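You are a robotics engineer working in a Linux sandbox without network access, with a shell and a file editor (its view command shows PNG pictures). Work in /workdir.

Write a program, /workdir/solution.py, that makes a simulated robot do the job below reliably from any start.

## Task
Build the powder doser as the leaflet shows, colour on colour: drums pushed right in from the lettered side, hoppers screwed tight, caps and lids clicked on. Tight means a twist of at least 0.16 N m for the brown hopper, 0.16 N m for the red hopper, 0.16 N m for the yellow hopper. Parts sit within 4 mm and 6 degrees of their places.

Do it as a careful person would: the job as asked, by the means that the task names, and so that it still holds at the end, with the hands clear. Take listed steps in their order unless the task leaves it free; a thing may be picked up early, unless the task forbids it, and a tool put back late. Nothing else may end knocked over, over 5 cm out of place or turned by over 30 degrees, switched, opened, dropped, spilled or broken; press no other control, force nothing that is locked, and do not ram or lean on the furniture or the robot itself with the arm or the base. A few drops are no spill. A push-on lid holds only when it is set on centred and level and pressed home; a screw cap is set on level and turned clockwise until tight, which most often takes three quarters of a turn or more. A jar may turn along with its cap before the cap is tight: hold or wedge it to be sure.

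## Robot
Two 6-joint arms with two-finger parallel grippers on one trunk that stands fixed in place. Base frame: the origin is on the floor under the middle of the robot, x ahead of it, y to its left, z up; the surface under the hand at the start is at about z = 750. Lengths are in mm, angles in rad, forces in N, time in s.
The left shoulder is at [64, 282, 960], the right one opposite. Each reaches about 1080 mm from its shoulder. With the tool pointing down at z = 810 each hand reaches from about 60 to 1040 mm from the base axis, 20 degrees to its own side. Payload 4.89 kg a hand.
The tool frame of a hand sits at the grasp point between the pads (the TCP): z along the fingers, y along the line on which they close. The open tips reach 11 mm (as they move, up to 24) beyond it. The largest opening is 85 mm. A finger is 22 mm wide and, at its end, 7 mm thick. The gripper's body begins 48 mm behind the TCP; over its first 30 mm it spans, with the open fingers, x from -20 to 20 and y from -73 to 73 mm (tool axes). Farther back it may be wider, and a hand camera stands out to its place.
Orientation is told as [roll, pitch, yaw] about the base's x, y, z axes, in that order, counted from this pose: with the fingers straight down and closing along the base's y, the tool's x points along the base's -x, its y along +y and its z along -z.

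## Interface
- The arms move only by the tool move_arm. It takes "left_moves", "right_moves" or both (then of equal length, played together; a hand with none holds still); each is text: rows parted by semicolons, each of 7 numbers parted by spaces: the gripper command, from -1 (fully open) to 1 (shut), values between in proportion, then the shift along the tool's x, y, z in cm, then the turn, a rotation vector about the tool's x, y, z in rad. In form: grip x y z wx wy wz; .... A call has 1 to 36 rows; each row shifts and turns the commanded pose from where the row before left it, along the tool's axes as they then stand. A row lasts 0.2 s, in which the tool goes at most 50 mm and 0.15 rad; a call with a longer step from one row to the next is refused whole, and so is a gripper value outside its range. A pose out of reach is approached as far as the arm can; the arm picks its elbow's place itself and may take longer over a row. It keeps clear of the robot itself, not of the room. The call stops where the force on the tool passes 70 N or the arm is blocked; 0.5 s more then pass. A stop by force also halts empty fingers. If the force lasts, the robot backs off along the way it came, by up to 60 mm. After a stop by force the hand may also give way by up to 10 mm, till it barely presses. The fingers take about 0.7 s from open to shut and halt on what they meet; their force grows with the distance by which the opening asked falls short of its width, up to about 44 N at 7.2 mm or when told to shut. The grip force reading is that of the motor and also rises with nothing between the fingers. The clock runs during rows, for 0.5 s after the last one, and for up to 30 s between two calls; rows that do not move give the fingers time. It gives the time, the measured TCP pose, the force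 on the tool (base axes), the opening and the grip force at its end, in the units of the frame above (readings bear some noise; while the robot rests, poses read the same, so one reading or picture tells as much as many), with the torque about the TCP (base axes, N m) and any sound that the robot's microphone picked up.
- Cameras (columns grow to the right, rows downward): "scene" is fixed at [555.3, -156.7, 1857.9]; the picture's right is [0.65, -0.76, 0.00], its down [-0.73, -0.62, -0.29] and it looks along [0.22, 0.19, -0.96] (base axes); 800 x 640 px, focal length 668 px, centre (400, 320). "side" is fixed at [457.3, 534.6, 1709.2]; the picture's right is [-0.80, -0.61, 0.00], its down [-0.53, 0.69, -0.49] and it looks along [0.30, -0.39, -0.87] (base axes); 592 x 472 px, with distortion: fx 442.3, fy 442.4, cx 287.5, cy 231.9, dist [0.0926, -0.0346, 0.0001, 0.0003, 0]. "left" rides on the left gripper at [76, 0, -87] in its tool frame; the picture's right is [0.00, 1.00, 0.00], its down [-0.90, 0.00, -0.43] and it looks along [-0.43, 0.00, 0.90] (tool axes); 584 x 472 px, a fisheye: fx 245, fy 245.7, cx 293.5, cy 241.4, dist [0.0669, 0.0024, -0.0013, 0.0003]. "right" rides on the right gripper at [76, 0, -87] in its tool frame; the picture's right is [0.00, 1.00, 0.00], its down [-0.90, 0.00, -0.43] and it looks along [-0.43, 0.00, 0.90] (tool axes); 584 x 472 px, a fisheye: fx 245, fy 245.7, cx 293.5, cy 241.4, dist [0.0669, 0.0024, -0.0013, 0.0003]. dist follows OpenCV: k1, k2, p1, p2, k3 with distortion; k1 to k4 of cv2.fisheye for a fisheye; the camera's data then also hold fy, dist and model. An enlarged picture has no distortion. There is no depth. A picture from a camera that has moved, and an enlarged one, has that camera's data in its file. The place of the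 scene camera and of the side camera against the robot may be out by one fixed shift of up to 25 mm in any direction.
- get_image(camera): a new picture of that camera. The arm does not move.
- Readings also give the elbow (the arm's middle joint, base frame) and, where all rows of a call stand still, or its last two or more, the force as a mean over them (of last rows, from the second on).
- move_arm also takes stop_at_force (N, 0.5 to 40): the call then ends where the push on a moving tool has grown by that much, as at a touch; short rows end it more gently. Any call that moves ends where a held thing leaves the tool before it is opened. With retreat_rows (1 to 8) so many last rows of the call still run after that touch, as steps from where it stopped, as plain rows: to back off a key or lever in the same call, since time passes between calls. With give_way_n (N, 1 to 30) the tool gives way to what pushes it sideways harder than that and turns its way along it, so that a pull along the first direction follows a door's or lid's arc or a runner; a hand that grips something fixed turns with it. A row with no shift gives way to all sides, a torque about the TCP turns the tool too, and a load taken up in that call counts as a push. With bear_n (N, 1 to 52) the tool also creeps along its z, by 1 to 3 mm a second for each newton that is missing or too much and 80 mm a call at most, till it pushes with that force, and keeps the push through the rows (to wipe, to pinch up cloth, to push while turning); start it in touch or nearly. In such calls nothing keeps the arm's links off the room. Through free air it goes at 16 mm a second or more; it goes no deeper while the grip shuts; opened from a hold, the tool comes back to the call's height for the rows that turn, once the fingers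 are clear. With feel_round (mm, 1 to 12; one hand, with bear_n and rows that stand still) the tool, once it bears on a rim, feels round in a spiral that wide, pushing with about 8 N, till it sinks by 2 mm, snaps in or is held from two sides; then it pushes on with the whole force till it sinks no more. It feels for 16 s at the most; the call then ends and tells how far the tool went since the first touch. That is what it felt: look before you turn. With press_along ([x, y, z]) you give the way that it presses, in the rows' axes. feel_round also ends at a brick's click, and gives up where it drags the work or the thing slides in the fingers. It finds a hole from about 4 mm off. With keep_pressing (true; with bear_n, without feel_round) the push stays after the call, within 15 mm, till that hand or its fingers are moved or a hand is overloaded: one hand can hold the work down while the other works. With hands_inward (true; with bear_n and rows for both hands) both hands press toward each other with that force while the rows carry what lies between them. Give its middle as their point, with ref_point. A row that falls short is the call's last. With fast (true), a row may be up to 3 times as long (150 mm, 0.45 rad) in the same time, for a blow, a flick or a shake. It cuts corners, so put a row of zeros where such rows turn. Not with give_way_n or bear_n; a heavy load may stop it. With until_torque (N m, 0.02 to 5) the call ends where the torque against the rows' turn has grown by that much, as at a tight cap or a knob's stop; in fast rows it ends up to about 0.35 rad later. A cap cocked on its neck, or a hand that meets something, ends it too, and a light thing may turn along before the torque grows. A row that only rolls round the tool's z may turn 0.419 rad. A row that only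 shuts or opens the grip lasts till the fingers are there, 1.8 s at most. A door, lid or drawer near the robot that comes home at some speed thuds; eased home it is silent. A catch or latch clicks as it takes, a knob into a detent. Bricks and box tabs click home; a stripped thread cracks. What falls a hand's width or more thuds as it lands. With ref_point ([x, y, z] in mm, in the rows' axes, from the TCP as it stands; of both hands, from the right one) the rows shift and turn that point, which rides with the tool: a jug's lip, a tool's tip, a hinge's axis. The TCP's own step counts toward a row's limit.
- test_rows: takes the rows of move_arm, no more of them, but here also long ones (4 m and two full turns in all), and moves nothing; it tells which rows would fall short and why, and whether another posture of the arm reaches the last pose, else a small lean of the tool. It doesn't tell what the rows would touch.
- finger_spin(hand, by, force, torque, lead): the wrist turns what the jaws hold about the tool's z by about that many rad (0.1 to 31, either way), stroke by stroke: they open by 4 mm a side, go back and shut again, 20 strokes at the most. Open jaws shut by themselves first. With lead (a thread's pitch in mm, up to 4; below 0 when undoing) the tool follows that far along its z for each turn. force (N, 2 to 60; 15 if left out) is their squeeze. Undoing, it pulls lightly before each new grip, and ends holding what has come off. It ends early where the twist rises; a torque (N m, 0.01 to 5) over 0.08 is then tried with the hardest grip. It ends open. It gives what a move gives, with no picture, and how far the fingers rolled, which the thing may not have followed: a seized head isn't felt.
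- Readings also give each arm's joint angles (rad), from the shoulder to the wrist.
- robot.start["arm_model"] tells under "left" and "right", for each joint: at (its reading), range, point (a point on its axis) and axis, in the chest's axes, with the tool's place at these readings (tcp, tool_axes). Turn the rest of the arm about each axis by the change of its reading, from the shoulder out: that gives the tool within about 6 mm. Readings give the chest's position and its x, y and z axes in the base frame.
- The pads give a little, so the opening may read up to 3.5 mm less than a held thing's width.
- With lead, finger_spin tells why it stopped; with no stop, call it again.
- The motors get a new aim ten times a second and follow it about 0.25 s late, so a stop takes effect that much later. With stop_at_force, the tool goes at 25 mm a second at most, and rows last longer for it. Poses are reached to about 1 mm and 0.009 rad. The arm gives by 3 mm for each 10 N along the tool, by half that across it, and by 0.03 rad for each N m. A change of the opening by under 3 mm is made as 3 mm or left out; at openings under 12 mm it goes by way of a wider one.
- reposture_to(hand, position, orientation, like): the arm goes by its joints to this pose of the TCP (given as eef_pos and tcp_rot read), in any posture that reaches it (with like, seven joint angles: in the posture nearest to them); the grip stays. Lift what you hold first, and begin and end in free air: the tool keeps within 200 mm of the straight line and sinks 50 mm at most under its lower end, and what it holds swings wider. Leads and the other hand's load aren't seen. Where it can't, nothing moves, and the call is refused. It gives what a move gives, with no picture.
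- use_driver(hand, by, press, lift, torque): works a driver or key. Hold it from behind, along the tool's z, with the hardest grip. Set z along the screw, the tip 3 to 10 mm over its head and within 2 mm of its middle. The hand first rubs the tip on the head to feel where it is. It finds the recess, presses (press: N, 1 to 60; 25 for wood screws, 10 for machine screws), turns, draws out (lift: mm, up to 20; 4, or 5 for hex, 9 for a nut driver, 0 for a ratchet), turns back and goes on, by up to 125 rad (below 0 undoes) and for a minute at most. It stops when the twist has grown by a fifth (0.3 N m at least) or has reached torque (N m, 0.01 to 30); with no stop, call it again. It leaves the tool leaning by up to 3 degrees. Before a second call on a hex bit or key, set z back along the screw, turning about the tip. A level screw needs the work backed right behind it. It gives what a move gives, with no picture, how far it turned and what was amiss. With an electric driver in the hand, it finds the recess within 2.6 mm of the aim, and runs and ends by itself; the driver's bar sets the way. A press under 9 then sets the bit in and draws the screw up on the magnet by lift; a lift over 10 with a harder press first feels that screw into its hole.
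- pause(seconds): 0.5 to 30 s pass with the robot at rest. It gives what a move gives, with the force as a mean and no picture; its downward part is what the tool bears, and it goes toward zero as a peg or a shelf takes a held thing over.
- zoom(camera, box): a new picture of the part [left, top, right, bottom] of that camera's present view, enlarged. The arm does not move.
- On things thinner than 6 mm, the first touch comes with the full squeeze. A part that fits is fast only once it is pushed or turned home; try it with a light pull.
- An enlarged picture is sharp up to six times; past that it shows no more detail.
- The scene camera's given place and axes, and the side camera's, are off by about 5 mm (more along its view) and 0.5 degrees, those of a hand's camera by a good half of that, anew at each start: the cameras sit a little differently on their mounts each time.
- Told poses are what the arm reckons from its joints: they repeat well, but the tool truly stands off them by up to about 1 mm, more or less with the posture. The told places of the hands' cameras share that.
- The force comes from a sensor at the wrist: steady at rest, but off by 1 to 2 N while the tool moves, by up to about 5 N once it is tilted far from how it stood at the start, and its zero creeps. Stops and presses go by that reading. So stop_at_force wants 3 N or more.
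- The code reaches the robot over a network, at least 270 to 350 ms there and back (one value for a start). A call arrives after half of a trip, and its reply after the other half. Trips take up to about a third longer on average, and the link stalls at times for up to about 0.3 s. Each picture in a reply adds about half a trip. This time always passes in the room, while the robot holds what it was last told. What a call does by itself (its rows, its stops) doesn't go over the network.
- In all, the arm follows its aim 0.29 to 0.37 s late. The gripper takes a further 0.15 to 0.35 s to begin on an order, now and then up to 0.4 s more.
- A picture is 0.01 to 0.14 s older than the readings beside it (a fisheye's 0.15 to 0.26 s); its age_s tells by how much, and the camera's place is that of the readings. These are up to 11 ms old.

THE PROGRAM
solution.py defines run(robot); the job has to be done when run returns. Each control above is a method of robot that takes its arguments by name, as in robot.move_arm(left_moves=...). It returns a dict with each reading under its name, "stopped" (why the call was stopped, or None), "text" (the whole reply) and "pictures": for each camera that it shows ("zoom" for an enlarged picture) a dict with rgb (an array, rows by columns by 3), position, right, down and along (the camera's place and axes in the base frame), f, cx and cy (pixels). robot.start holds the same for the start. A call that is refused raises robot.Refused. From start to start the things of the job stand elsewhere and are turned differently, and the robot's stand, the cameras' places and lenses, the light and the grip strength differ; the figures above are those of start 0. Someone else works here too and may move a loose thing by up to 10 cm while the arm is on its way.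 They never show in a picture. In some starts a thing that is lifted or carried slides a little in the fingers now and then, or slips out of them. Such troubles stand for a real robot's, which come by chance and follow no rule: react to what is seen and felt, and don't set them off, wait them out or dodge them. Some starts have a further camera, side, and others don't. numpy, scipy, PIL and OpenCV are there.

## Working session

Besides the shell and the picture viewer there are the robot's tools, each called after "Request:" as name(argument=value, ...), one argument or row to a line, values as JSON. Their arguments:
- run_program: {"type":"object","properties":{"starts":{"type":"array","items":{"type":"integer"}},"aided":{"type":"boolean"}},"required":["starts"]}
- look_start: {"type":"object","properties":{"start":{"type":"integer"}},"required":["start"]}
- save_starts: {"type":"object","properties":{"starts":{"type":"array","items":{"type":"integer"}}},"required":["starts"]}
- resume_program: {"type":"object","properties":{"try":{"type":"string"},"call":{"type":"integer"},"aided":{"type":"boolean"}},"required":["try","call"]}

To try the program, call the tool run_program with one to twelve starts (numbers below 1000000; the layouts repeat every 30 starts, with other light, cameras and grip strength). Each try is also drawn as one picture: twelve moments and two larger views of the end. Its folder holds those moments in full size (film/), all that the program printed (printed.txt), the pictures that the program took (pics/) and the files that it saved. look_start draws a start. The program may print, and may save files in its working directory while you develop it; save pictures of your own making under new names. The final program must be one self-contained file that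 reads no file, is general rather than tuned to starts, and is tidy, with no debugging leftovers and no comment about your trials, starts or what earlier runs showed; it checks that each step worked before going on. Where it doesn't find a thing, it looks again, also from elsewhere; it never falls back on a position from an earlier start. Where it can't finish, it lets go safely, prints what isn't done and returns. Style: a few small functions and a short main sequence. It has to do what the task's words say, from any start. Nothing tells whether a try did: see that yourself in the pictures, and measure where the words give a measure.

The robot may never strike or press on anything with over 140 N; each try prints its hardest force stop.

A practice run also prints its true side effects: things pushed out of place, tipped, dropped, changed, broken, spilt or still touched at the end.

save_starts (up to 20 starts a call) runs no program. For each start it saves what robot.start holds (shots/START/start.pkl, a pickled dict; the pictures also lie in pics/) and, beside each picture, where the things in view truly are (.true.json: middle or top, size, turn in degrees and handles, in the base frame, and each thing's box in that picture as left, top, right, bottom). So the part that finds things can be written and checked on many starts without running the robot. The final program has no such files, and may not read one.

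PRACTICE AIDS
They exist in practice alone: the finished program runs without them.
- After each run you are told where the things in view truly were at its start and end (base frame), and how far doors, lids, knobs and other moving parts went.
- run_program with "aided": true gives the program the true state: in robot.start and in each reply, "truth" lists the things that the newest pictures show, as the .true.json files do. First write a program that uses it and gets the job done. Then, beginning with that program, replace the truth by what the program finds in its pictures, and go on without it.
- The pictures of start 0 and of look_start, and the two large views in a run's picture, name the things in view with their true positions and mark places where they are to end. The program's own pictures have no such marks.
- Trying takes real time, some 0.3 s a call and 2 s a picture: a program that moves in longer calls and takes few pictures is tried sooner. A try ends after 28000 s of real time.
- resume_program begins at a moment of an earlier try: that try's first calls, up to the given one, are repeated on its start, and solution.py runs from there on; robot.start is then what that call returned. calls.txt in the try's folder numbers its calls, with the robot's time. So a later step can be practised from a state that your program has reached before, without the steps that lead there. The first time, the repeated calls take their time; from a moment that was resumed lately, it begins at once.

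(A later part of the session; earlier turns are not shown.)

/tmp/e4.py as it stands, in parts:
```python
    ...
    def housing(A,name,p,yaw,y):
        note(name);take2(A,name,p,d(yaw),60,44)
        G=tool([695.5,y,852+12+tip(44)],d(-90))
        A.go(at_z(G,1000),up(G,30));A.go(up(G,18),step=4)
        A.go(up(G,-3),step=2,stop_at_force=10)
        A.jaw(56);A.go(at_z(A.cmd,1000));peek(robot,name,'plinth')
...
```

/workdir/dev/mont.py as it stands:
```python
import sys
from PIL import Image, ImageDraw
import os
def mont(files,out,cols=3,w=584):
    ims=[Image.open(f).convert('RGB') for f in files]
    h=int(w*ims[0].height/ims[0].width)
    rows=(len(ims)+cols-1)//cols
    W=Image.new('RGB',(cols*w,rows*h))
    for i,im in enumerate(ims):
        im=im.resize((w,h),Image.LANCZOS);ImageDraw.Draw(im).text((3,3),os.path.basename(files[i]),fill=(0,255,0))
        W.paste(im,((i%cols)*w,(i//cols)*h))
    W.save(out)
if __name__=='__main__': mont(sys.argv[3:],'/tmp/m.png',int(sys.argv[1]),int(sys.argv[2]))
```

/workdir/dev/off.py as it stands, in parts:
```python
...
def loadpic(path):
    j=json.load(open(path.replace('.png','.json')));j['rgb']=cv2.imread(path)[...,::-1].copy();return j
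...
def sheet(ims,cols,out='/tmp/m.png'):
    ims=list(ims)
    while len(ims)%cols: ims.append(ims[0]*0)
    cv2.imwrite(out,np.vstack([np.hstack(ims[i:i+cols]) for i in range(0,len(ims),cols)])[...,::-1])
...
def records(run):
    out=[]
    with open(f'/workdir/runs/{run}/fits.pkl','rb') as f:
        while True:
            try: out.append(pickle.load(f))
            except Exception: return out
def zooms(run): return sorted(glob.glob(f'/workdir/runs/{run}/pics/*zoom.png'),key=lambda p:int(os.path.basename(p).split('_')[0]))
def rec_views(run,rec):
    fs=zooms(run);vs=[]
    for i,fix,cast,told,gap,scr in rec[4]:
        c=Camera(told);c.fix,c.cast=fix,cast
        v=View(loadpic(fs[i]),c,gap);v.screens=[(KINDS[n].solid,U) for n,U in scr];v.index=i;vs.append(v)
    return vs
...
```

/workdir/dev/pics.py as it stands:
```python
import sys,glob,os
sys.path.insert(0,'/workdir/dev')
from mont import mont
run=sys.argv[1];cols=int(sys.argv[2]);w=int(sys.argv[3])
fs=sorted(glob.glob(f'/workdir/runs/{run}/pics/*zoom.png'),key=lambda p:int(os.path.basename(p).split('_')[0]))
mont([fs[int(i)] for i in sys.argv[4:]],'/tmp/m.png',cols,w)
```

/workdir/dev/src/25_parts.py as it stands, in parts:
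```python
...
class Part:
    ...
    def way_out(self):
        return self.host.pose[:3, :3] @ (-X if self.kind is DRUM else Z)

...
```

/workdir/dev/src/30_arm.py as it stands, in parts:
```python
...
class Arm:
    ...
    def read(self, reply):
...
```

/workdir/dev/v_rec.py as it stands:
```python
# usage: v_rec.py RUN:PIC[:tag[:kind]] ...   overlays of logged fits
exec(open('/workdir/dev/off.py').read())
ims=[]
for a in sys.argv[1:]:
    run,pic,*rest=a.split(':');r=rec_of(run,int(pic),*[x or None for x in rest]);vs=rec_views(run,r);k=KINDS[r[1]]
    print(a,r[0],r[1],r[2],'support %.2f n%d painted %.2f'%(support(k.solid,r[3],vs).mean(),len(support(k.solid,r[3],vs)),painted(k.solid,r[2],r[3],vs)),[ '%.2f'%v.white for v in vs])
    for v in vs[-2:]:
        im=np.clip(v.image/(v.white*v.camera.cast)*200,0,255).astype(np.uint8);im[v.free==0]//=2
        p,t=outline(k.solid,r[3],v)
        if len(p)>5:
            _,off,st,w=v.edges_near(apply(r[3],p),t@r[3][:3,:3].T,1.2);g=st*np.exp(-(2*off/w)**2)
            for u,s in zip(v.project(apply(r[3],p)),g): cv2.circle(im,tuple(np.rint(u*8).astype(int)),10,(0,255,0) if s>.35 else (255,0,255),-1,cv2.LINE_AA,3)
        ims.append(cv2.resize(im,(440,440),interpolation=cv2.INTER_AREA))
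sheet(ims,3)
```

View /tmp/m.png

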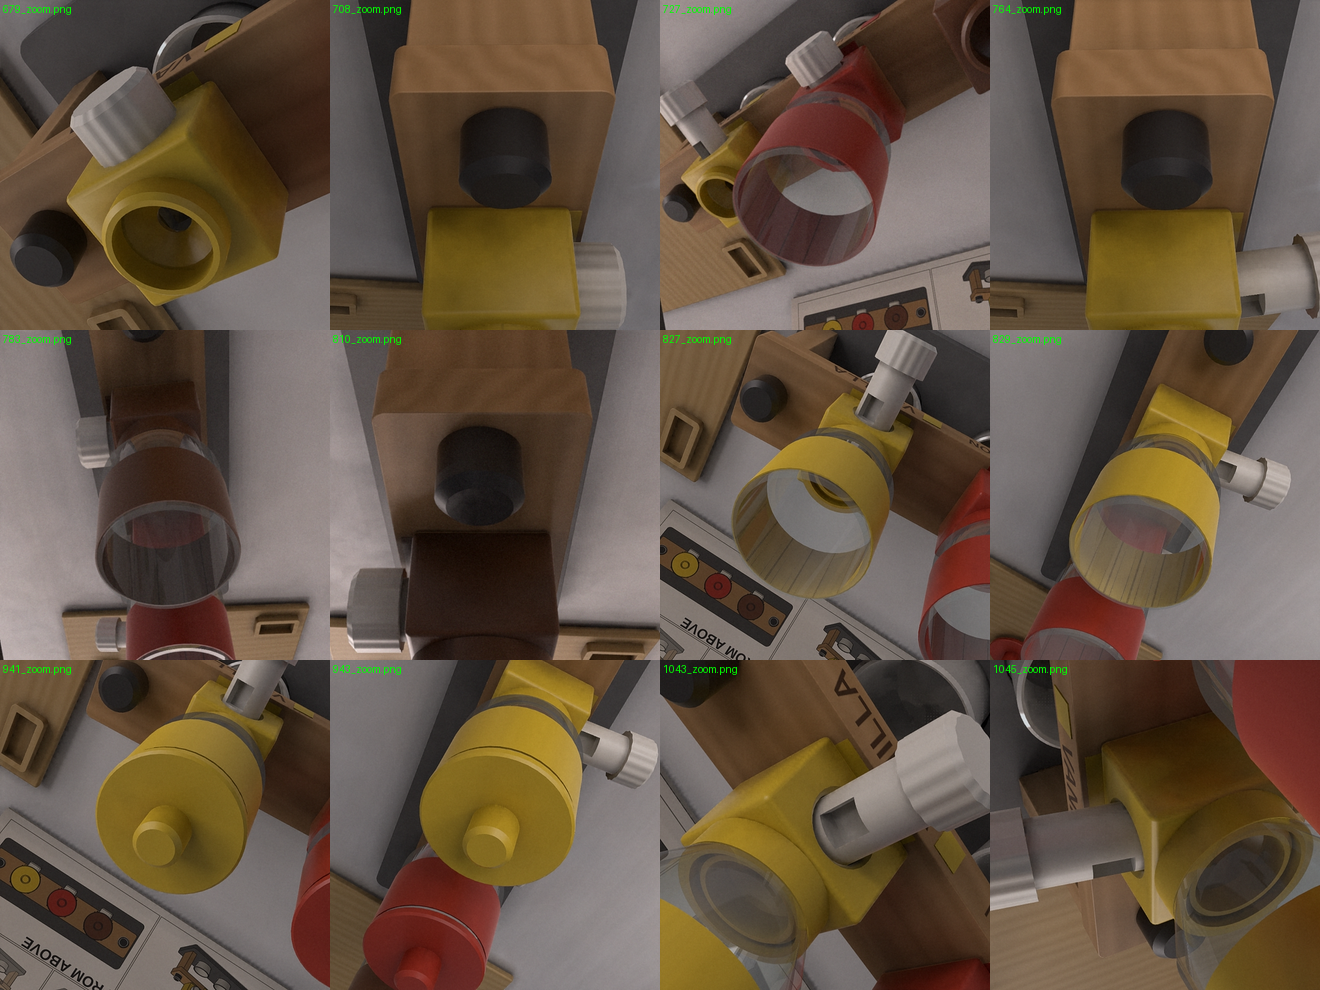

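```bash
cd /workdir; for s in 0 3 9 12 19; do echo "== $s"; awk '/STEP advance yellow lid/{f=1} f' runs/033_start$s/log.txt | awk '/STEP advance drum/{g=1} g' | grep "STEP\|examine drum\|seat drum\|MISHAP\|feel poke" | cut -c1-150; done
```

```text
== 0
  2499 c1044 p324 STEP advance drum 0.0 wall 4895 cpu 195
  2527 c1053 p328   examine drum r0.73 n4 [790.4  52.2 868.6] [-104.3   -3.2   -0.1] moved 182.0 true-err [-1.3  0.2  1.2]
  2527 c1053 p328   seat drum out/aside/angle [7.21 0.1  3.25] fast True
  2540 c1056 p329 MISHAP the bridge is not where it was
  2560 c1065 p331   examine drum r0.73 n2 [790.6  52.3 868.4] [-104.3   -3.    -0. ] moved 0.5 true-err [-1.1  0.3  1. ]
  2560 c1065 p331   seat drum out/aside/angle [7.23 0.44 2.99] fast True
  2592 c1078 p333   feel poke False short [ 0.2  1.5 -0.3] F [-0.9 -0.3 -1.8] lean 0.80 
  2611 c1087 p335   examine drum r0.74 n2 [794.9  52.4 869.1] [-104.2   -1.3   -0.7] moved 3.0 true-err [-0.8 -0.7  1.4]
  2611 c1087 p335   seat drum out/aside/angle [0.56 0.39 1.51] fast True
  2611 c1087 p335 STEP advance drum 85.0 wall 5074 cpu 200
  2631 c1095 p339   examine drum r0.72 n4 [790.6 136.8 868.4] [39.5 -3.3  0.3] moved 69.9 true-err [-1.  -0.1  1. ]
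  2631 c1095 p339   seat drum out/aside/angle [8.88 0.55 3.38] fast True
  2663 c1106 p341   feel poke False short [0.5 0.  0.4] F [-0.9 -0.3 -1.8] lean 0.80 
  2682 c1115 p343   examine drum r0.74 n2 [798.3 137.2 869.1] [39.4 -1.2  0.6] moved 4.3 true-err [-1.4 -0.7  1.3]
  2682 c1115 p343   seat drum out/aside/angle [1.59 0.33 1.29] fast True
  2682 c1115 p343 STEP advance drum -85.0 wall 5213 cpu 204
  2694 c1120 p345   examine drum r0.74 n2 [796.9 -33.7 866.9] [60.1 -1.5  0. ] moved 2.9 true-err [-1.7 -0.7 -0.9]
  2694 c1120 p345   seat drum out/aside/angle [1.38 1.27 1.5 ] fast True
  2694 c1120 p345 STEP withdraw  wall 5225 cpu 204
== 3
  2346 c985 p286 STEP advance drum 0.0 wall 5495 cpu 171
  2363 c990 p288   examine drum r0.73 n2 [746.1   7.1 868.8] [-0.4 -0.7 -2.3] moved 1.5 true-err [0.4 0.7 1. ]
  2363 c990 p288   seat drum out/aside/angle [-0.06  0.75  0.75] fast True
  2363 c990 p288 STEP advance drum 85.0 wall 5513 cpu 171
  2371 c994 p290   examine drum r0.77 n2 [747.9  91.7 869.1] [-0.1 -0.2 -1.9] moved 1.3 true-err [0.3 0.4 1.1]
  2371 c994 p290   seat drum out/aside/angle [1.21 0.13 0.37] fast True
  2371 c994 p290 STEP advance drum -85.0 wall 5523 cpu 171
  2403 c1003 p294   examine drum r0.75 n4 [739.3 -77.2 867.7] [19.6 -0.6 -4.6] moved 35.0 true-err [ 0.6  1.  -0.2]
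  2403 c1003 p294   seat drum out/aside/angle [3.21 0.4  1.14] fast True
  2428 c1014 p296   feel poke False short [0.4 0.2 0.1] F [1.7 0.4 0.1] lean 0.79 
  2449 c1023 p298   examine drum r0.71 n2 [742.2 -77.4 867.5] [19.6 -0.2 -4.8] moved 1.1 true-err [ 0.5  0.8 -0.4]
  2449 c1023 p298   seat drum out/aside/angle [0.28 0.36 0.56] fast True
  2449 c1023 p298 STEP withdraw  wall 5672 cpu 175
== 9
  2118 c889 p272 STEP advance drum 0.0 wall 4406 cpu 159
  2134 c894 p274   examine drum r0.75 n2 [719.6  47.7 869.6] [ 0.  -0.5  0.1] moved 1.8 true-err [-0.1 -1.3  1.6]
  2134 c894 p274   seat drum out/aside/angle [1.42 0.39 0.57] fast True
  2134 c894 p274 STEP advance drum 85.0 wall 4420 cpu 160
  2160 c902 p278   examine drum r0.74 n4 [710.2 133.5 869. ] [120.   -3.8  -0.4] moved 209.3 true-err [-0.5 -1.6  1.7]
  2160 c902 p278   seat drum out/aside/angle [9.95 0.9  3.77] fast True
  2190 c913 p280   feel poke False short [-0.2 -0.1 -0.5] F [-3.   1.3  1.8] lean 0.81 
  2208 c922 p282   examine drum r0.76 n2 [720.9 133.2 869.8] [119.9  -1.3  -0.3] moved 4.7 true-err [ 0.2 -0.8  2.1]
  2208 c922 p282   seat drum out/aside/angle [0.15 0.64 1.58] fast True
  2208 c922 p282 STEP advance drum -85.0 wall 4552 cpu 164
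  2236 c931 p286   examine drum r0.69 n4 [716.  -36.7 868.7] [135.8  -0.4  -1.9] moved 237.4 true-err [-0.7 -1.1  0.8]
  2236 c931 p286   seat drum out/aside/angle [4.9  0.97 0.61] fast True
  2264 c942 p288   feel poke False short [ 0.4 -0.1  0.5] F [-4.6  1.1  1.8] lean 0.80 
  2283 c951 p290   examine drum r0.69 n2 [722.2 -36.5 868.5] [135.8  -1.2  -1. ] moved 1.5 true-err [ 0.6 -0.7  0.7]
  2283 c951 p290   seat drum out/aside/angle [-0.15  0.85  1.36] fast True
  2283 c951 p290 STEP withdraw  wall 4701 cpu 167
== 12
  2086 c884 p269 STEP advance drum 0.0 wall 4338 cpu 166
  2103 c889 p271   examine drum r0.64 n2 [775.2  44.8 868.3] [ 0.6 -0.3  1. ] moved 2.4 true-err [-0.5 -0.1  0.4]
  2103 c889 p271   seat drum out/aside/angle [0.76 0.3  1.45] fast True
  2103 c889 p271 STEP advance drum 85.0 wall 4355 cpu 166
  2114 c893 p273   examine drum r0.72 n2 [771.8 128.4 868.3] [-0.1 -0.6  2.2] moved 2.3 true-err [-0.9 -0.2  0.4]
  2114 c893 p273   seat drum out/aside/angle [0.54 0.99 1.2 ] fast True
  2114 c893 p273 STEP advance drum -85.0 wall 4366 cpu 167
  2129 c898 p275   examine drum r0.74 n2 [779.2 -40.1 869.1] [-0.3 -0.4  0.4] moved 0.9 true-err [-0.4 -0.   1.2]
  2129 c898 p275   seat drum out/aside/angle [0.29 0.34 0.75] fast True
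  2129 c898 p275 STEP withdraw  wall 4380 cpu 167
== 19
  2206 c908 p268 STEP advance drum 0.0 wall 4412 cpu 156
  2230 c916 p272   examine drum r0.73 n4 [788.6 -40.4 867.4] [123.8  -0.2  -4.3] moved 216.4 true-err [ 0.9 -0.1 -0.5]
  2230 c916 p272   seat drum out/aside/angle [4.1  0.4  0.32] fast True
  2259 c927 p274   feel poke False short [-1.   0.9  1. ] F [-4.7 -1.8  0. ] lean 0.81 
  2280 c936 p276   examine drum r0.76 n2 [792.7 -41.  867.1] [123.8  -0.1  -3.3] moved 1.7 true-err [ 1.1  0.4 -0.9]
  2280 c936 p276   seat drum out/aside/angle [-0.02  0.61  0.71] fast True
  2280 c936 p276 STEP advance drum 85.0 wall 4552 cpu 159
  2298 c941 p278   examine drum r0.65 n2 [794.2  45.4 867.5] [ 0.  -0.3 -1.8] moved 2.5 true-err [ 1.6  2.  -0.5]
  2298 c941 p278   seat drum out/aside/angle [1.14 0.81 0.81] fast True
  2298 c941 p278 STEP advance drum -85.0 wall 4568 cpu 160
  2313 c946 p280   examine drum r0.73 n2 [ 789.2 -125.3  867.2] [ 0.  -1.1 -4.3] moved 1.5 true-err [ 0.6  0.9 -0.6]
  2313 c946 p280   seat drum out/aside/angle [1.09 0.95 1.22] fast True
  2313 c946 p280 STEP withdraw  wall 4582 cpu 160
```

```bash
cd /workdir; awk '$1>=2499' runs/033_start0/log.txt | cut -c1-170; grep -n "housing\|drum" runs/033_start0/printed.txt | head
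```

```text
  2499 c1044 p324   refit yellow hopper True r0.72 n273 moved [ 0.2 -0.6 -0.2] 0.0 
  2499 c1044 p324   examine yellow lid r0.65 n2 [819.9 -33.1 961.3] [-0.2 -0.  29.2] moved 1.4 
  2499 c1044 p324   seat yellow lid out/aside/angle [-0.07  0.78  0.17] fast True
  2499 c1044 p324 STEP advance drum 0.0 wall 4895 cpu 195
  2514 c1049 p326   refit red housing True r0.41 n337 moved [-2.9  0.2  0.2] 0.9 true-err [ 0.7 -0.5  0.7]
  2522 c1051 p327   refit red housing True r0.46 n504 moved [-2.1  0.4  0.4] 0.2 true-err [-1.4 -0.   1.1]
  2522 c1051 p327   cost look 4.2
  2527 c1053 p328   refit red housing True r0.47 n583 moved [-0.   0.2  0.2] 0.3 true-err [-1.4  0.2  1.3]
  2527 c1053 p328   examine drum r0.73 n4 [790.4  52.2 868.6] [-104.3   -3.2   -0.1] moved 182.0 true-err [-1.3  0.2  1.2]
  2527 c1053 p328   seat drum out/aside/angle [7.21 0.1  3.25] fast True
  2527 c1053 p328   cost poke 1.0
  2540 c1056 p329   refit bridge False r0.32 n169 moved [-4.1  0.4 -0. ] 1.8 true-err [ 0.3 -1.9 -0.9]
  2540 c1056 p329 MISHAP the bridge is not where it was
  2560 c1065 p331   refit red housing True r0.56 n392 moved [0.2 0.1 0.1] 0.2 true-err [-1.2  0.3  1.4]
  2560 c1065 p331   examine drum r0.73 n2 [790.6  52.3 868.4] [-104.3   -3.    -0. ] moved 0.5 true-err [-1.1  0.3  1. ]
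  2560 c1065 p331   seat drum out/aside/angle [7.23 0.44 2.99] fast True
  2560 c1065 p331   cost poke 1.0
  2571 c1068 p332   refit bridge True r0.58 n174 moved [-2.1  0.6  0. ] 0.1 true-err [ 2.3 -1.8 -0.9]
  2580 c1072 p332   clasp right bridge gap 55.9/56.0 lean 0.40 [ 822.2 -102.9  856.5] F [-2.  -0.6  0.7]
  2582 c1074 p333   refit red housing True r-1.00 n47 moved [0. 0. 0.] 0.0 true-err [-4.3 -0.1  1.4]
  2592 c1078 p333   feel poke False short [ 0.2  1.5 -0.3] F [-0.9 -0.3 -1.8] lean 0.80 
  2596 c1080 p333   did poke left drum True [0.   0.44 0.05]
  2611 c1087 p335   refit red housing True r0.38 n333 moved [-0.3 -0.2  0. ] 0.1 true-err [-4.6 -0.3  1.4]
  2611 c1087 p335   examine drum r0.74 n2 [794.9  52.4 869.1] [-104.2   -1.3   -0.7] moved 3.0 true-err [-0.8 -0.7  1.4]
  2611 c1087 p335   seat drum out/aside/angle [0.56 0.39 1.51] fast True
  2611 c1087 p335 STEP advance drum 85.0 wall 5074 cpu 200
  2619 c1091 p337   refit brown housing True r0.47 n385 moved [ 0.2 -0.2 -0.1] 1.2 true-err [-1.2 -0.4  0.8]
  2623 c1093 p338   refit brown housing True r0.51 n557 moved [-0.3 -0.   0.2] 0.7 true-err [-1.5 -0.4  0.9]
  2623 c1093 p338   cost look 4.3
  2631 c1095 p339   refit brown housing True r0.50 n646 moved [0.  0.1 0.1] 0.1 true-err [-1.5 -0.3  1.1]
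  2631 c1095 p339   examine drum r0.72 n4 [790.6 136.8 868.4] [39.5 -3.3  0.3] moved 69.9 true-err [-1.  -0.1  1. ]
  2631 c1095 p339   seat drum out/aside/angle [8.88 0.55 3.38] fast True
  2631 c1095 p339   cost poke 0.6
  2644 c1098 p340   refit bridge True r0.63 n167 moved [-0.1  0.6  0. ] 0.2 true-err [ 1.3 -1.2 -0.9]
  2651 c1101 p340   clasp right bridge gap 55.9/56.0 lean 0.40 [ 823.1 -101.4  856.6] F [-3.7 -0.8  0.3]
  2653 c1103 p341   refit brown housing True r-1.00 n46 moved [0. 0. 0.] 0.0 true-err [-1.8 -0.7  1.1]
  2663 c1106 p341   feel poke False short [0.5 0.  0.4] F [-0.9 -0.3 -1.8] lean 0.80 
  2667 c1108 p341   did poke left drum True [-0.    0.55  0.06]
  2682 c1115 p343   refit brown housing True r0.49 n421 moved [ 0.7 -0.2  0.1] 1.1 true-err [-1.1 -1.   1.1]
  2682 c1115 p343   examine drum r0.74 n2 [798.3 137.2 869.1] [39.4 -1.2  0.6] moved 4.3 true-err [-1.4 -0.7  1.3]
  2682 c1115 p343   seat drum out/aside/angle [1.59 0.33 1.29] fast True
  2682 c1115 p343 STEP advance drum -85.0 wall 5213 cpu 204
  2694 c1120 p345   refit yellow housing True r0.47 n365 moved [ 1.5 -0.2  0.1] 0.1 true-err [-2.7 -0.9 -1.8]
  2694 c1120 p345   examine drum r0.74 n2 [796.9 -33.7 866.9] [60.1 -1.5  0. ] moved 2.9 true-err [-1.7 -0.7 -0.9]
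  2694 c1120 p345   seat drum out/aside/angle [1.38 1.27 1.5 ] fast True
  2694 c1120 p345 STEP withdraw  wall 5225 cpu 204
  2700 c1122 p345 END wall 5230 cpu 205 mem 302
1:Trying again: the red housing slipped out of the fingers
2:Trying again: the brown housing slipped out of the fingers
3:Trying again: the drum slipped out of the fingers
```

```bash
cd /workdir
awk '/STEP advance brown lid/{f=1} f' runs/033_start8/log.txt | cut -c1-200 | head -40
```

```text
  2106 c920 p294 STEP advance brown lid 85.0 wall 4234 cpu 179
  2115 c924 p296   examine brown lid r0.73 n2 [631.2 556.5 763.2] [-20.2   3.3   6.2] moved 7.3 
  2115 c924 p296   cost plan 0.1
  2120 c926 p297   refit brown lid True r0.74 n224 moved [0.  0.  0.1] 0.2 
  2126 c929 p297   clasp left brown lid gap 17.6/18.0 lean 0.36 [631.5 567.7 793.3] F [0.1 0.8 2. ]
  2128 c931 p298   in hand brown lid r0.74 slid [-0.1  0.9 -1. ] [-0.  -0.4 -0. ] 
  2128 c931 p298   cost join 0.0
  2128 c931 p298   outlook [0. 0. 0.] lean 0.01
  2132 c932 p298      move_arm {} stopped in row 9 (left hand): the held thing left the tool; the commanded pose is now the measured one heard: thud
  2132 c932 p298 MISHAP the brown lid slipped out of the fingers
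  2141 c938 p300   examine brown lid r0.08 n2 [701.4 345.9 959.5] [ -9.1 -24.  -27. ] moved 36.6 
  2163 c946 p304   sight lid brown 0.25@[779 280 763]
  2176 c950 p306   examine brown lid r0.71 n2 [779.8 281.5 771.9] [170.5   6.1   3.1] moved 7.9 
  2176 c950 p306   cost plan inf
  2176 c950 p306 MISHAP there is no safe way to get at it
  2188 c956 p308   examine brown lid r0.76 n2 [779.5 281.7 772. ] [170.6   6.4   3. ] moved 0.5 
  2188 c956 p308   cost plan inf
  2188 c956 p308 MISHAP there is no safe way to get at it
  2201 c962 p310   examine brown lid r0.72 n2 [779.7 281.3 771.9] [170.5   6.3   3. ] moved 0.4 
  2201 c962 p310   cost plan inf
  2201 c962 p310 MISHAP there is no safe way to get at it
  2214 c968 p312   examine brown lid r0.75 n2 [779.6 281.4 771.9] [170.5   6.4   3. ] moved 0.2 
  2214 c968 p312   cost plan inf
  2214 c968 p312 MISHAP there is no safe way to get at it
  2226 c974 p314   examine brown lid r0.70 n2 [779.7 281.2 771.6] [170.1   5.5  -0.7] moved 6.7 
  2226 c974 p314   cost plan inf
  2226 c974 p314 MISHAP there is no safe way to get at it
  2239 c980 p316   examine brown lid r0.75 n2 [779.6 281.4 772.4] [170.2   5.8  -0.8] moved 0.9 
  2239 c980 p316   cost plan inf
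  2239 c980 p316 MISHAP there is no safe way to get at it
  2251 c986 p318   examine brown lid r0.72 n2 [779.8 281.4 772.1] [170.2   5.5  -0.7] moved 0.5 
  2251 c986 p318   cost plan inf
  2251 c986 p318 MISHAP there is no safe way to get at it
  2251 c986 p318 STEP advance drum 0.0 wall 4394 cpu 189
  2263 c990 p320   refit red housing True r0.52 n357 moved [0.4 0.3 0.2] 0.9 true-err [-1.2  0.7  0.9]
  2263 c990 p320   examine drum r0.77 n2 [721.1 101.1 869. ] [-140.    -0.3   -0.5] moved 0.8 true-err [-0.6  1.   1. ]
  2263 c990 p320   seat drum out/aside/angle [0.72 0.2  0.42] fast True
  2263 c990 p320 STEP advance drum 85.0 wall 4406 cpu 189
  2276 c994 p322   refit brown housing True r0.60 n399 moved [-0.5  0.5  0.2] 0.9 true-err [-0.2  0.8  0.3]
  2276 c994 p322   examine drum r0.71 n2 [721.9 186.  868.7] [-160.1   -1.1   -1. ] moved 1.5 true-err [-0.8  0.8  0.9]
```

```bash
cd /workdir; python dev/v_rec.py 033_start8:306:examine 033_start8:308:examine; cp /tmp/m.png /tmp/m1.png; python dev/pics.py 033_start8 3 440 300 301 302; python - <<'E'
import cv2,numpy as np
a=cv2.imread('/tmp/m1.png');b=cv2.imread('/tmp/m.png');cv2.imwrite('/tmp/m.png',np.vstack([a[:440],b]))
E
```

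```text
033_start8:306:examine examine lid brown support 0.71 n640 painted 0.58 ['33953.65', '30740.10']
033_start8:308:examine examine lid brown support 0.76 n547 painted 0.52 ['32312.75', '33711.55']
```

View /tmp/m.png

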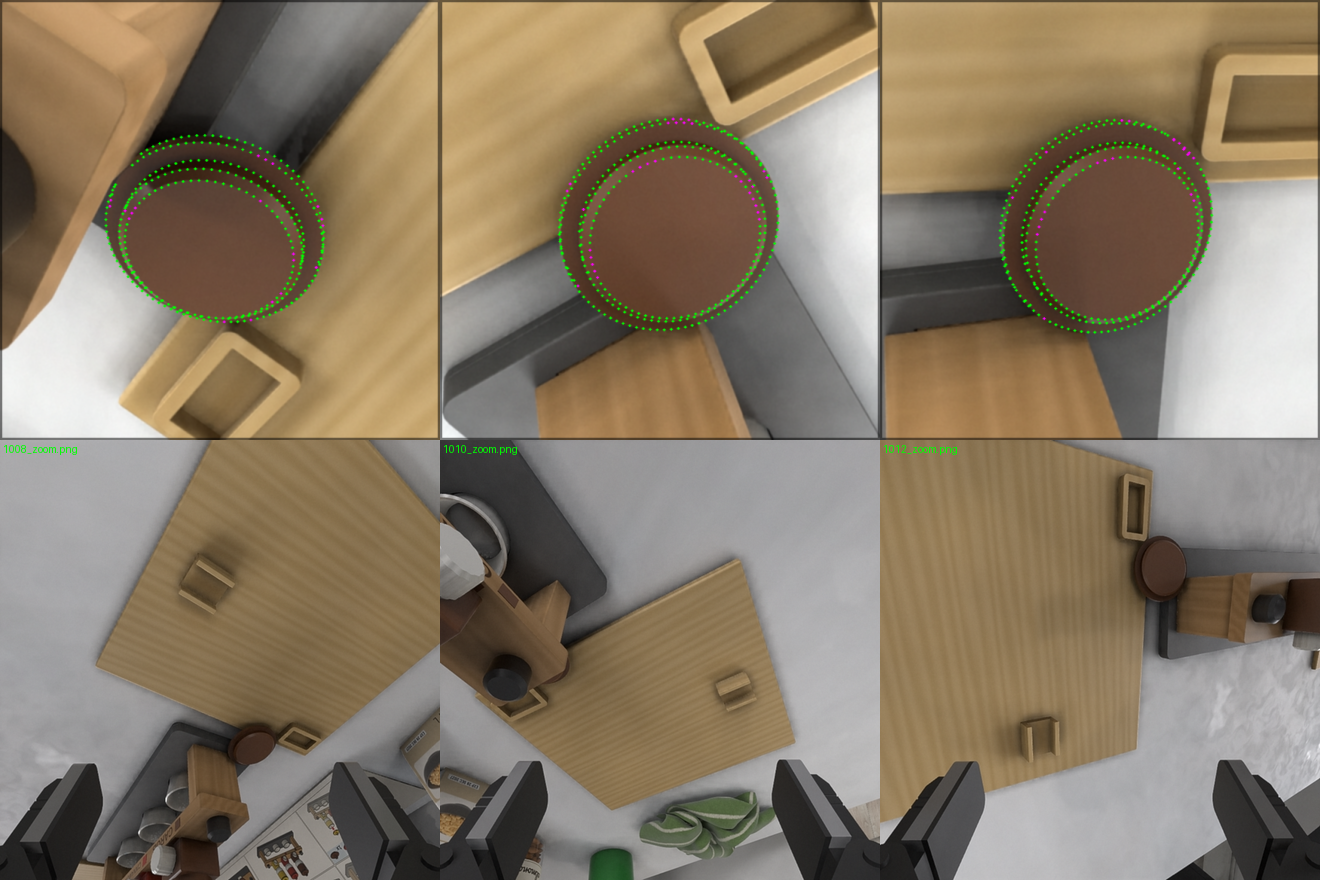

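```bash
cd /workdir
for s in 0 1 3 8 9 12 19; do echo "== $s"; grep "MISHAP\|BUG" runs/033_start$s/log.txt | cut -c1-120 | uniq -f3 | head -8; done; grep -n "STEP\|MISHAP\|BUG\|force\|thud" runs/033_start14/log.txt | cut -c1-200 | tail -32
```

```text
== 0
   830 c380 p130 MISHAP the red housing slipped out of the fingers
  1038 c465 p161 MISHAP the brown housing slipped out of the fingers
  1544 c681 p222 MISHAP the drum slipped out of the fingers
  2540 c1056 p329 MISHAP the bridge is not where it was
== 1
   409 c187 p73 MISHAP the left arm was held up (stopped in row 4 (left hand): the force on the tool passed its limit at
== 3
   239 c115 p50 MISHAP the fingers missed the cup and shut to 0 mm
   779 c369 p131 MISHAP the red housing slipped out of the fingers
  1623 c709 p212 MISHAP the red hopper does not go in
== 8
  1839 c822 p265 MISHAP the yellow hopper slipped out of the fingers
  2132 c932 p298 MISHAP the brown lid slipped out of the fingers
  2176 c950 p306 MISHAP there is no safe way to get at it
== 9
   645 c305 p109 MISHAP the fingers missed the cap and shut to 0 mm
== 12
== 19
405:  2621 c1275 p487 MISHAP the fingers missed the red hopper and shut to 18 mm
406:  2621 c1275 p487 STEP advance drum 0.0 wall 4441 cpu 263
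424:  2835 c1380 p537 MISHAP there is no safe way to get at it
433:  3097 c1500 p593 MISHAP there is no safe way to get at it
439:  3197 c1535 p609 MISHAP there is no safe way to get at it
445:  3266 c1561 p621 MISHAP there is no safe way to get at it
451:  3352 c1590 p634 MISHAP there is no safe way to get at it
460:  3619 c1709 p690 MISHAP there is no safe way to get at it
516:  3871 c1826 p744 MISHAP there is no safe way to get at it
541:  3972 c1858 p758 MISHAP the left arm was held up (stopped in row 6 (left hand): the arm was blocked (forearm on something outside); the commanded pose is now the measured one)
542:  3972 c1858 p758 STEP advance drum 85.0 wall 6015 cpu 383
543:  3976 c1859 p758      move_arm {} None the left forearm leant on something, up to 8 N | heard: thud | hardest press of base, trunk or arm so far: 70 N
544:  3982 c1861 p759      move_arm {} None heard: thud, thud, thud | hardest press of base, trunk or arm so far: 70 N
607:  4155 c1956 p804      move_arm {'stop_at_force': 5} stopped in row 5 (left hand): the force on the tool changed by as much as was asked; the commanded pose now lies on the row's line, as far alon
610:  4156 c1957 p804 MISHAP the fingers met something on their way to the drum
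679:  4346 c2059 p852 MISHAP the bridge is not to be seen
749:  4531 c2162 p900 MISHAP the bridge is not to be seen
820:  4727 c2266 p948 MISHAP the bridge is not to be seen
1025:  5330 c2585 p1100 MISHAP there is no safe way to get at it
1087:  5509 c2684 p1146 MISHAP there is no safe way to get at it
1108:  5578 c2709 p1156 MISHAP there is no safe way to get at it
1115:  5591 c2715 p1158 MISHAP there is no safe way to get at it
1116:  5591 c2715 p1158 STEP advance drum -85.0 wall 7973 cpu 555
1184:  5789 c2816 p1206 MISHAP the drum is not to be seen
1212:  5872 c2848 p1220 MISHAP there is no safe way to get at it
1219:  5884 c2854 p1222 MISHAP there is no safe way to get at it
1226:  5895 c2860 p1224 MISHAP there is no safe way to get at it
1233:  5908 c2866 p1226 MISHAP there is no safe way to get at it
1240:  5920 c2872 p1228 MISHAP there is no safe way to get at it
1247:  5932 c2878 p1230 MISHAP there is no safe way to get at it
1254:  5944 c2884 p1232 MISHAP there is no safe way to get at it
1255:  5944 c2884 p1232 STEP withdraw  wall 8344 cpu 591
```

```bash
cd /workdir; grep -n "STEP\|MISHAP\|BUG\|force\|thud" runs/033_start14/log.txt | cut -c1-200 | sed -n '14,32p'; awk '/STEP advance red hopper/{f=1} f' runs/033_start14/log.txt | cut -c1-170 | head -48; grep "sight hopper" runs/033_start14/log.txt | head -3
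```

```text
184:   726 c352 p124 STEP advance brown housing 85.0 wall 1319 cpu 110
200:   789 c378 p133 STEP advance yellow housing -85.0 wall 1415 cpu 115
231:   909 c429 p151 STEP advance drum 0.0 wall 1599 cpu 125
256:  1042 c486 p164 STEP advance drum 85.0 wall 1890 cpu 129
281:  1170 c542 p177 STEP advance drum -85.0 wall 2191 cpu 133
306:  1303 c601 p190 STEP advance red hopper 0.0 wall 2510 cpu 137
329:  1411 c634 p197 MISHAP the red housing is not where it was
365:  1850 c860 p299 MISHAP the red hopper is not to be seen
371:  2010 c950 p341 MISHAP the red hopper is not to be seen
378:  2174 c1041 p382 MISHAP the fingers missed the red hopper and shut to 18 mm
388:  2365 c1144 p429 MISHAP the fingers missed the red hopper and shut to 18 mm
398:  2555 c1248 p476 MISHAP the fingers missed the red hopper and shut to 18 mm
405:  2621 c1275 p487 MISHAP the fingers missed the red hopper and shut to 18 mm
406:  2621 c1275 p487 STEP advance drum 0.0 wall 4441 cpu 263
424:  2835 c1380 p537 MISHAP there is no safe way to get at it
433:  3097 c1500 p593 MISHAP there is no safe way to get at it
439:  3197 c1535 p609 MISHAP there is no safe way to get at it
445:  3266 c1561 p621 MISHAP there is no safe way to get at it
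451:  3352 c1590 p634 MISHAP there is no safe way to get at it
  1303 c601 p190 STEP advance red hopper 0.0 wall 2510 cpu 137
  1313 c605 p192   examine red hopper r0.78 n2 [ 847.4 -452.   775.2] [ 84.9  -8.8 -88.8] moved 2.6 
  1313 c605 p192   cost plan 2.1
  1318 c607 p193   refit red hopper True r0.69 n403 moved [-1.9 -1.   0.3] 0.5 
  1326 c610 p193   clasp right red hopper gap 55.7/56.4 lean 0.55 [ 792.8 -457.3  792.1] F [ 1.  -2.  -1.1]
  1328 c612 p194   in hand red hopper r0.25 slid [0. 0. 0.] [-0.  0.  0.] 
  1328 c612 p194   cost join 1.4
  1328 c612 p194   outlook [0. 0. 0.] lean 1.05
  1336 c614 p195   in hand red hopper r0.42 slid [ 1.8 -0.5 -1.4] [-0.   1.6 -0. ] 
  1336 c614 p195   refit red housing True r0.64 n175 moved [ 0.7 -0.5  0.1] 0.1 true-err [ 0.3  1.1 -0.6]
  1338 c616 p196   in hand red hopper r0.49 slid [ 0.1  0.1 -0.4] [-0.1 -0.2 -0.1] 
  1338 c616 p196   refit red housing True r0.68 n316 moved [-0.1 -0.1  0.2] 0.3 true-err [ 0.2  1.  -0.5]
  1344 c619 p196   feel join True short [-0.1  0.1  8.5] F [ 1.6 -1.6 -3.6] lean 1.02 [10.48  0.22  0.21]
  1361 c620 p196      move_arm {'bear_n': 10, 'feel_round': 3, 'press_along': [-0.8515864361325953, 0.0020842454603996353, 0.5242100702159802]} None the right tool went s
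  1361 c620 p196   wriggle [9.52 2.14 0.47]
  1368 c625 p196   feel join True short [-0.1 -0.5  7.4] F [-0.4 -0.8 -2.2] lean 1.02 [9.43 1.53 0.03]
  1385 c626 p196      move_arm {'bear_n': 10, 'feel_round': 3, 'press_along': [-0.8536765009559577, 0.0025914185398854634, 0.5207971930277094]} None the right tool went s
  1385 c626 p196   wriggle [9.07 0.71 1.16]
  1391 c630 p196   feel join True short [0.2 0.1 7.2] F [ 4.1 -2.3 -1.4] lean 1.03 [9.33 1.15 0.48]
  1409 c631 p196      move_arm {'bear_n': 10, 'feel_round': 3, 'press_along': [-0.8578156004564877, 0.0025572098403338628, 0.5139512197585528]} None the right tool went s
  1409 c631 p196   wriggle [9.22 3.24 0.43]
  1411 c634 p197   in hand red hopper r0.48 slid [-0.  -0.4 -0.2] [ 0.  -1.1  0. ] 
  1411 c634 p197   refit red housing False r0.16 n157 moved [ 0.8 -0.1  0. ] 0.0 true-err [  2.   -1.1 -38.5]
  1411 c634 p197 MISHAP the red housing is not where it was
  1411 c635 p198   in hand red hopper r0.51 slid [ 0.  -0.1 -0. ] [-0. -0. -0.] 
  1411 c635 p198   set down red hopper None
  1411 c635 p198   cost set_down 0.5
  1424 c639 p198   feel set_down True short [ 0.5  0.1 12.7] F [ 0.9 -0.8 -1.4] lean 0.53 
  1440 c646 p200   examine plinth r0.64 n2 [694.5  51.4 749.5] [-0.2  0.2 -0.2] moved 0.7 true-err [-0.5  1.5 -0.5]
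  1448 c650 p202   refit plinth True r0.67 n547 moved [ 0.6 -0.7  0.4] 0.4 true-err [ 0.1  0.7 -0.1]
  1448 c650 p202   examine bridge r0.72 n2 [694.1  51.5 835.3] [0.1 0.8 0.2] moved 1.8 true-err [ 0.2  0.5 -0.7]
  1448 c650 p202   seat bridge out/aside/angle [-0.61  1.12  0.91] fast True
  1456 c654 p204   refit bridge True r0.76 n304 moved [ 0.2  0.4 -0.1] 0.8 true-err [ 0.4  0.9 -0.8]
  1456 c654 p204   examine red housing r0.18 n2 [683.9  40.3 862.7] [ -0.9 -17.5 -96.2] moved 172.4 true-err [187.6 -33.2 104. ]
  1470 c660 p207   cost look 4.1
  1476 c662 p208   sight housing red 0.06@[783 -22 779] 0.06@[776   2 787] 0.06@[808 -11 771]
  1575 c729 p240   sight housing red 0.29@[497  72 771] 0.23@[720 361 763] 0.22@[718 355 775] 0.18@[470   1 787]
  1594 c734 p242   refit bridge True r-1.00 n10 moved [0. 0. 0.] 0.0 true-err [ 0.4  0.9 -0.8]
  1603 c736 p243   refit bridge True r-1.00 n10 moved [0. 0. 0.] 0.0 true-err [ 0.4  0.9 -0.8]
  1603 c736 p243   examine red housing r0.49 n3 [491.5  58.4 774.3] [-100.3    0.6  -15.6] moved 9.2 true-err [-1.5 -5.4 -1.3]
  1627 c744 p247   examine red housing r0.47 n4 [491.6  59.3 774.7] [179.9 -82.7  74.6] moved 158.2 true-err [-1.5 -4.4 -0.2]
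  1646 c752 p251   sight housing red 0.27@[497  78 772] 0.18@[474   1 784] 0.14@[482  31 774]
  1659 c756 p253   examine red housing r0.50 n2 [501.5  92.4 770.3] [ 12.4  84.9 -93.6] moved 1.5 true-err [ 0.4  0.1 -1.4]
  1659 c756 p253   cost plan 2.4
  1666 c758 p254   refit red housing True r0.67 n186 moved [-0.7  0.1  0.1] 0.2 true-err [-0.3  0.1 -1.3]
  1674 c761 p254   clasp left red housing gap 44.5/43.6 lean 0.43 [493.9  68.1 789. ] F [ 0.1  0.6 -0.2]
  1676 c763 p255   in hand red housing r0.45 slid [ 1.6 -0.4 -1. ] [ 0.   0.6 -0.1] true-err [-0.3  1.2 -0.8]
  1676 c763 p255   cost join 1.1
   155 c90 p42   sight hopper red 0.37@[ 808 -453  779] 0.22@[719 359 771] 0.14@[592 -53 811]
   155 c90 p42   sight hopper brown 0.43@[869 461 781] 0.18@[557 161 822] 0.15@[599 498 768]
   155 c90 p42   sight hopper yellow 0.44@[ 734 -423  781] 0.15@[ 874 -301  774] 0.11@[ 518 -316  749]
```

```bash
cd /workdir; python dev/v_rec.py 033_start14:194:hand 033_start14:195:hand 033_start14:196:hand 033_start14:196:refit  033_start14:197:hand 033_start14:197:refit; awk '$1>=1560 && $1<=1700' runs/033_start3/log.txt | cut -c1-150 | head -60
```

```text
033_start14:194:hand hand hopper red support 0.49 n315 painted 0.04 ['40356.10']
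033_start14:195:hand hand hopper red support 0.54 n324 painted 0.08 ['41106.95']
033_start14:196:hand hand hopper red support 0.56 n322 painted 0.11 ['38758.85']
033_start14:196:refit refit housing red support 0.68 n316 painted 0.49 ['41106.95', '38758.85']
033_start14:197:hand hand hopper red support 0.60 n322 painted 0.09 ['41258.00']
033_start14:197:refit refit housing red support 0.21 n162 painted 0.15 ['41258.00']
  1575 c697 p212      move_arm {'bear_n': 10, 'feel_round': 3, 'press_along': [-0.8399550597879716, -0.0022266827160737934, 0.5426513976953049]} None 
  1575 c697 p212   wriggle [11.47  0.45  0.32]
  1580 c701 p212   feel join True short [ 0.5 -0.   9.8] F [-0.3 -0.2 -0.6] lean 1.00 [11.83  1.58  0.3 ]
  1598 c702 p212      move_arm {'bear_n': 10, 'feel_round': 3, 'press_along': [-0.8399552105950262, 0.005371407227160914, 0.5426291479257873]} None th
  1598 c702 p212   wriggle [12.03  4.33  0.3 ]
  1604 c707 p212   feel join True short [ 0.  -0.3  9.8] F [-1.  -0.3 -0.1] lean 1.00 [11.84  2.56  0.2 ]
  1622 c708 p212      move_arm {'bear_n': 10, 'feel_round': 3, 'press_along': [-0.8404973863535127, 0.0037372159235107083, 0.5418027101723057]} None t
  1622 c708 p212   wriggle [11.62  3.43  0.55]
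  1623 c709 p212 MISHAP the red hopper does not go in
  1623 c710 p213   in hand red hopper r0.46 slid [ 0.3  0.1 -0.3] [ 0.  -0.3  0. ] 
  1623 c710 p213   set down red hopper None
  1623 c710 p213   cost set_down 0.5
  1634 c714 p213   feel set_down True short [-0.3 -0.3 18.7] F [1.2 0.4 1.9] lean 0.56 
  1646 c720 p215   examine red hopper r0.75 n2 [638.7 -22.7 776.9] [  88.2   16.  -104.9] moved 54.1 
  1646 c720 p215   cost plan 1.3
  1657 c723 p216   refit red hopper True r0.47 n449 moved [-0.3  0.1  0.2] 0.5 
  1666 c727 p216   clasp left red hopper gap 56.2/56.4 lean 0.76 [571.5  -5.2 787. ] F [0.5 1.2 1.9]
  1668 c729 p217   in hand red hopper r0.46 slid [-0.1  0.6  0.2] [ 0.1 -1.3  0.1] 
  1668 c729 p217   cost join 0.7
  1668 c729 p217   outlook [0. 0. 0.] lean 0.81
  1674 c731 p218   in hand red hopper r0.55 slid [-3.9 -0.3 -2.3] [ -0.  -10.5  -0.1] 
  1674 c731 p218   refit red housing True r0.61 n172 moved [-0.1  0.1  0. ] 0.2 true-err [0.7 0.6 1.2]
  1677 c733 p219   in hand red hopper r0.61 slid [ 3.  -0.3  2.6] [-0.  10.5 -0. ] 
  1677 c733 p219   refit red housing True r0.63 n369 moved [-0.1 -0.1  0. ] 0.2 true-err [0.6 0.5 1.2]
  1684 c736 p219   feel join True short [0.  0.  2.5] F [0.7 0.5 1.1] lean 0.81 [4.51 0.13 0.2 ]
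  1696 c742 p221   refit red housing True r0.57 n234 moved [ 0.1 -0.3 -0. ] 0.4 true-err [-0.3  0.2  1.2]
  1696 c742 p221   examine red hopper r0.74 n2 [767.4   5.7 891.9] [  0.    0.4 -32.5] moved 1.0 
  1696 c742 p221   seat red hopper out/aside/angle [5.25 0.27 0.42] fast False
  1696 c742 p221   cost screw 0.0
```

View /tmp/m.png

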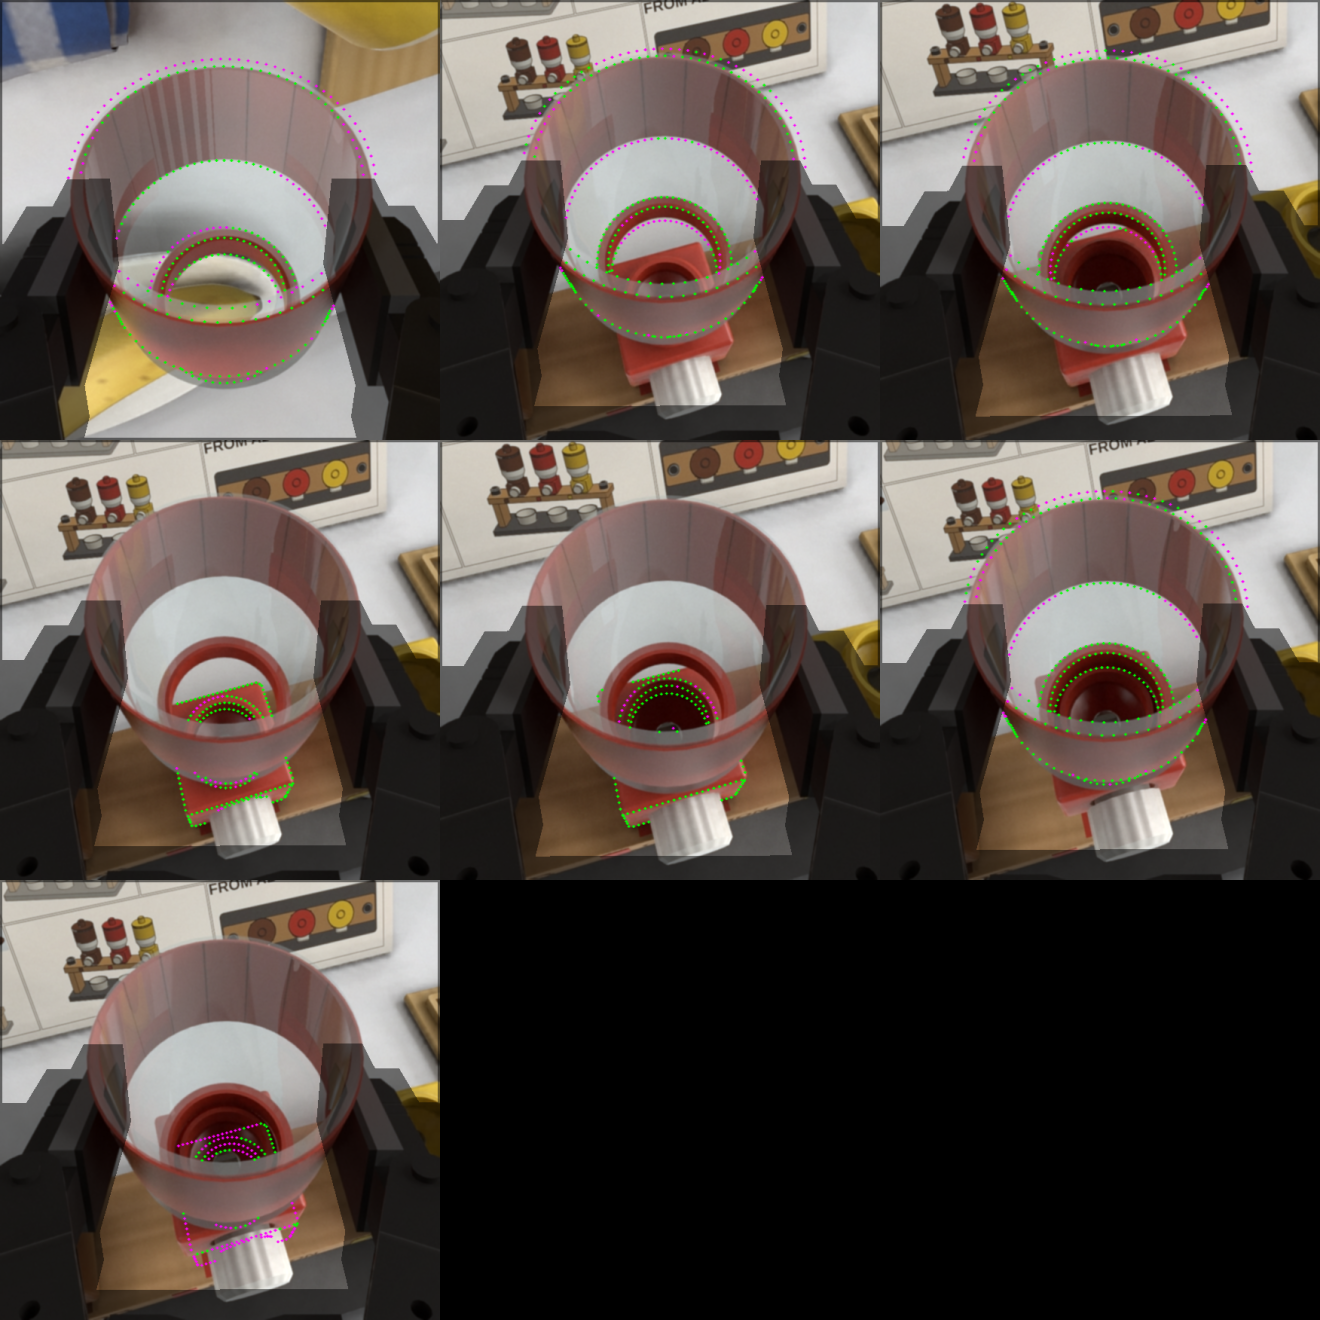

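```bash
cd /workdir; export OMP_NUM_THREADS=1; cat > /tmp/a.py <<'E'
exec(open('/workdir/dev/off.py').read())
ims=[]
for run,pic in (('033_start14',195),('033_start5',224),('033_start3',218),('033_start14',192)):
    r=[x for x in records(run) if x[1]=='hopper' and x[4][-1][0]==pic-1][0];v=rec_views(run,r)[-1]
    im=loadpic(zooms(run)[v.index])['rgb']
    ims.append(cv2.resize(im,(660,660),interpolation=cv2.INTER_CUBIC))
sheet(ims,2)
E
python /tmp/a.py
```

```text
(no output)
```

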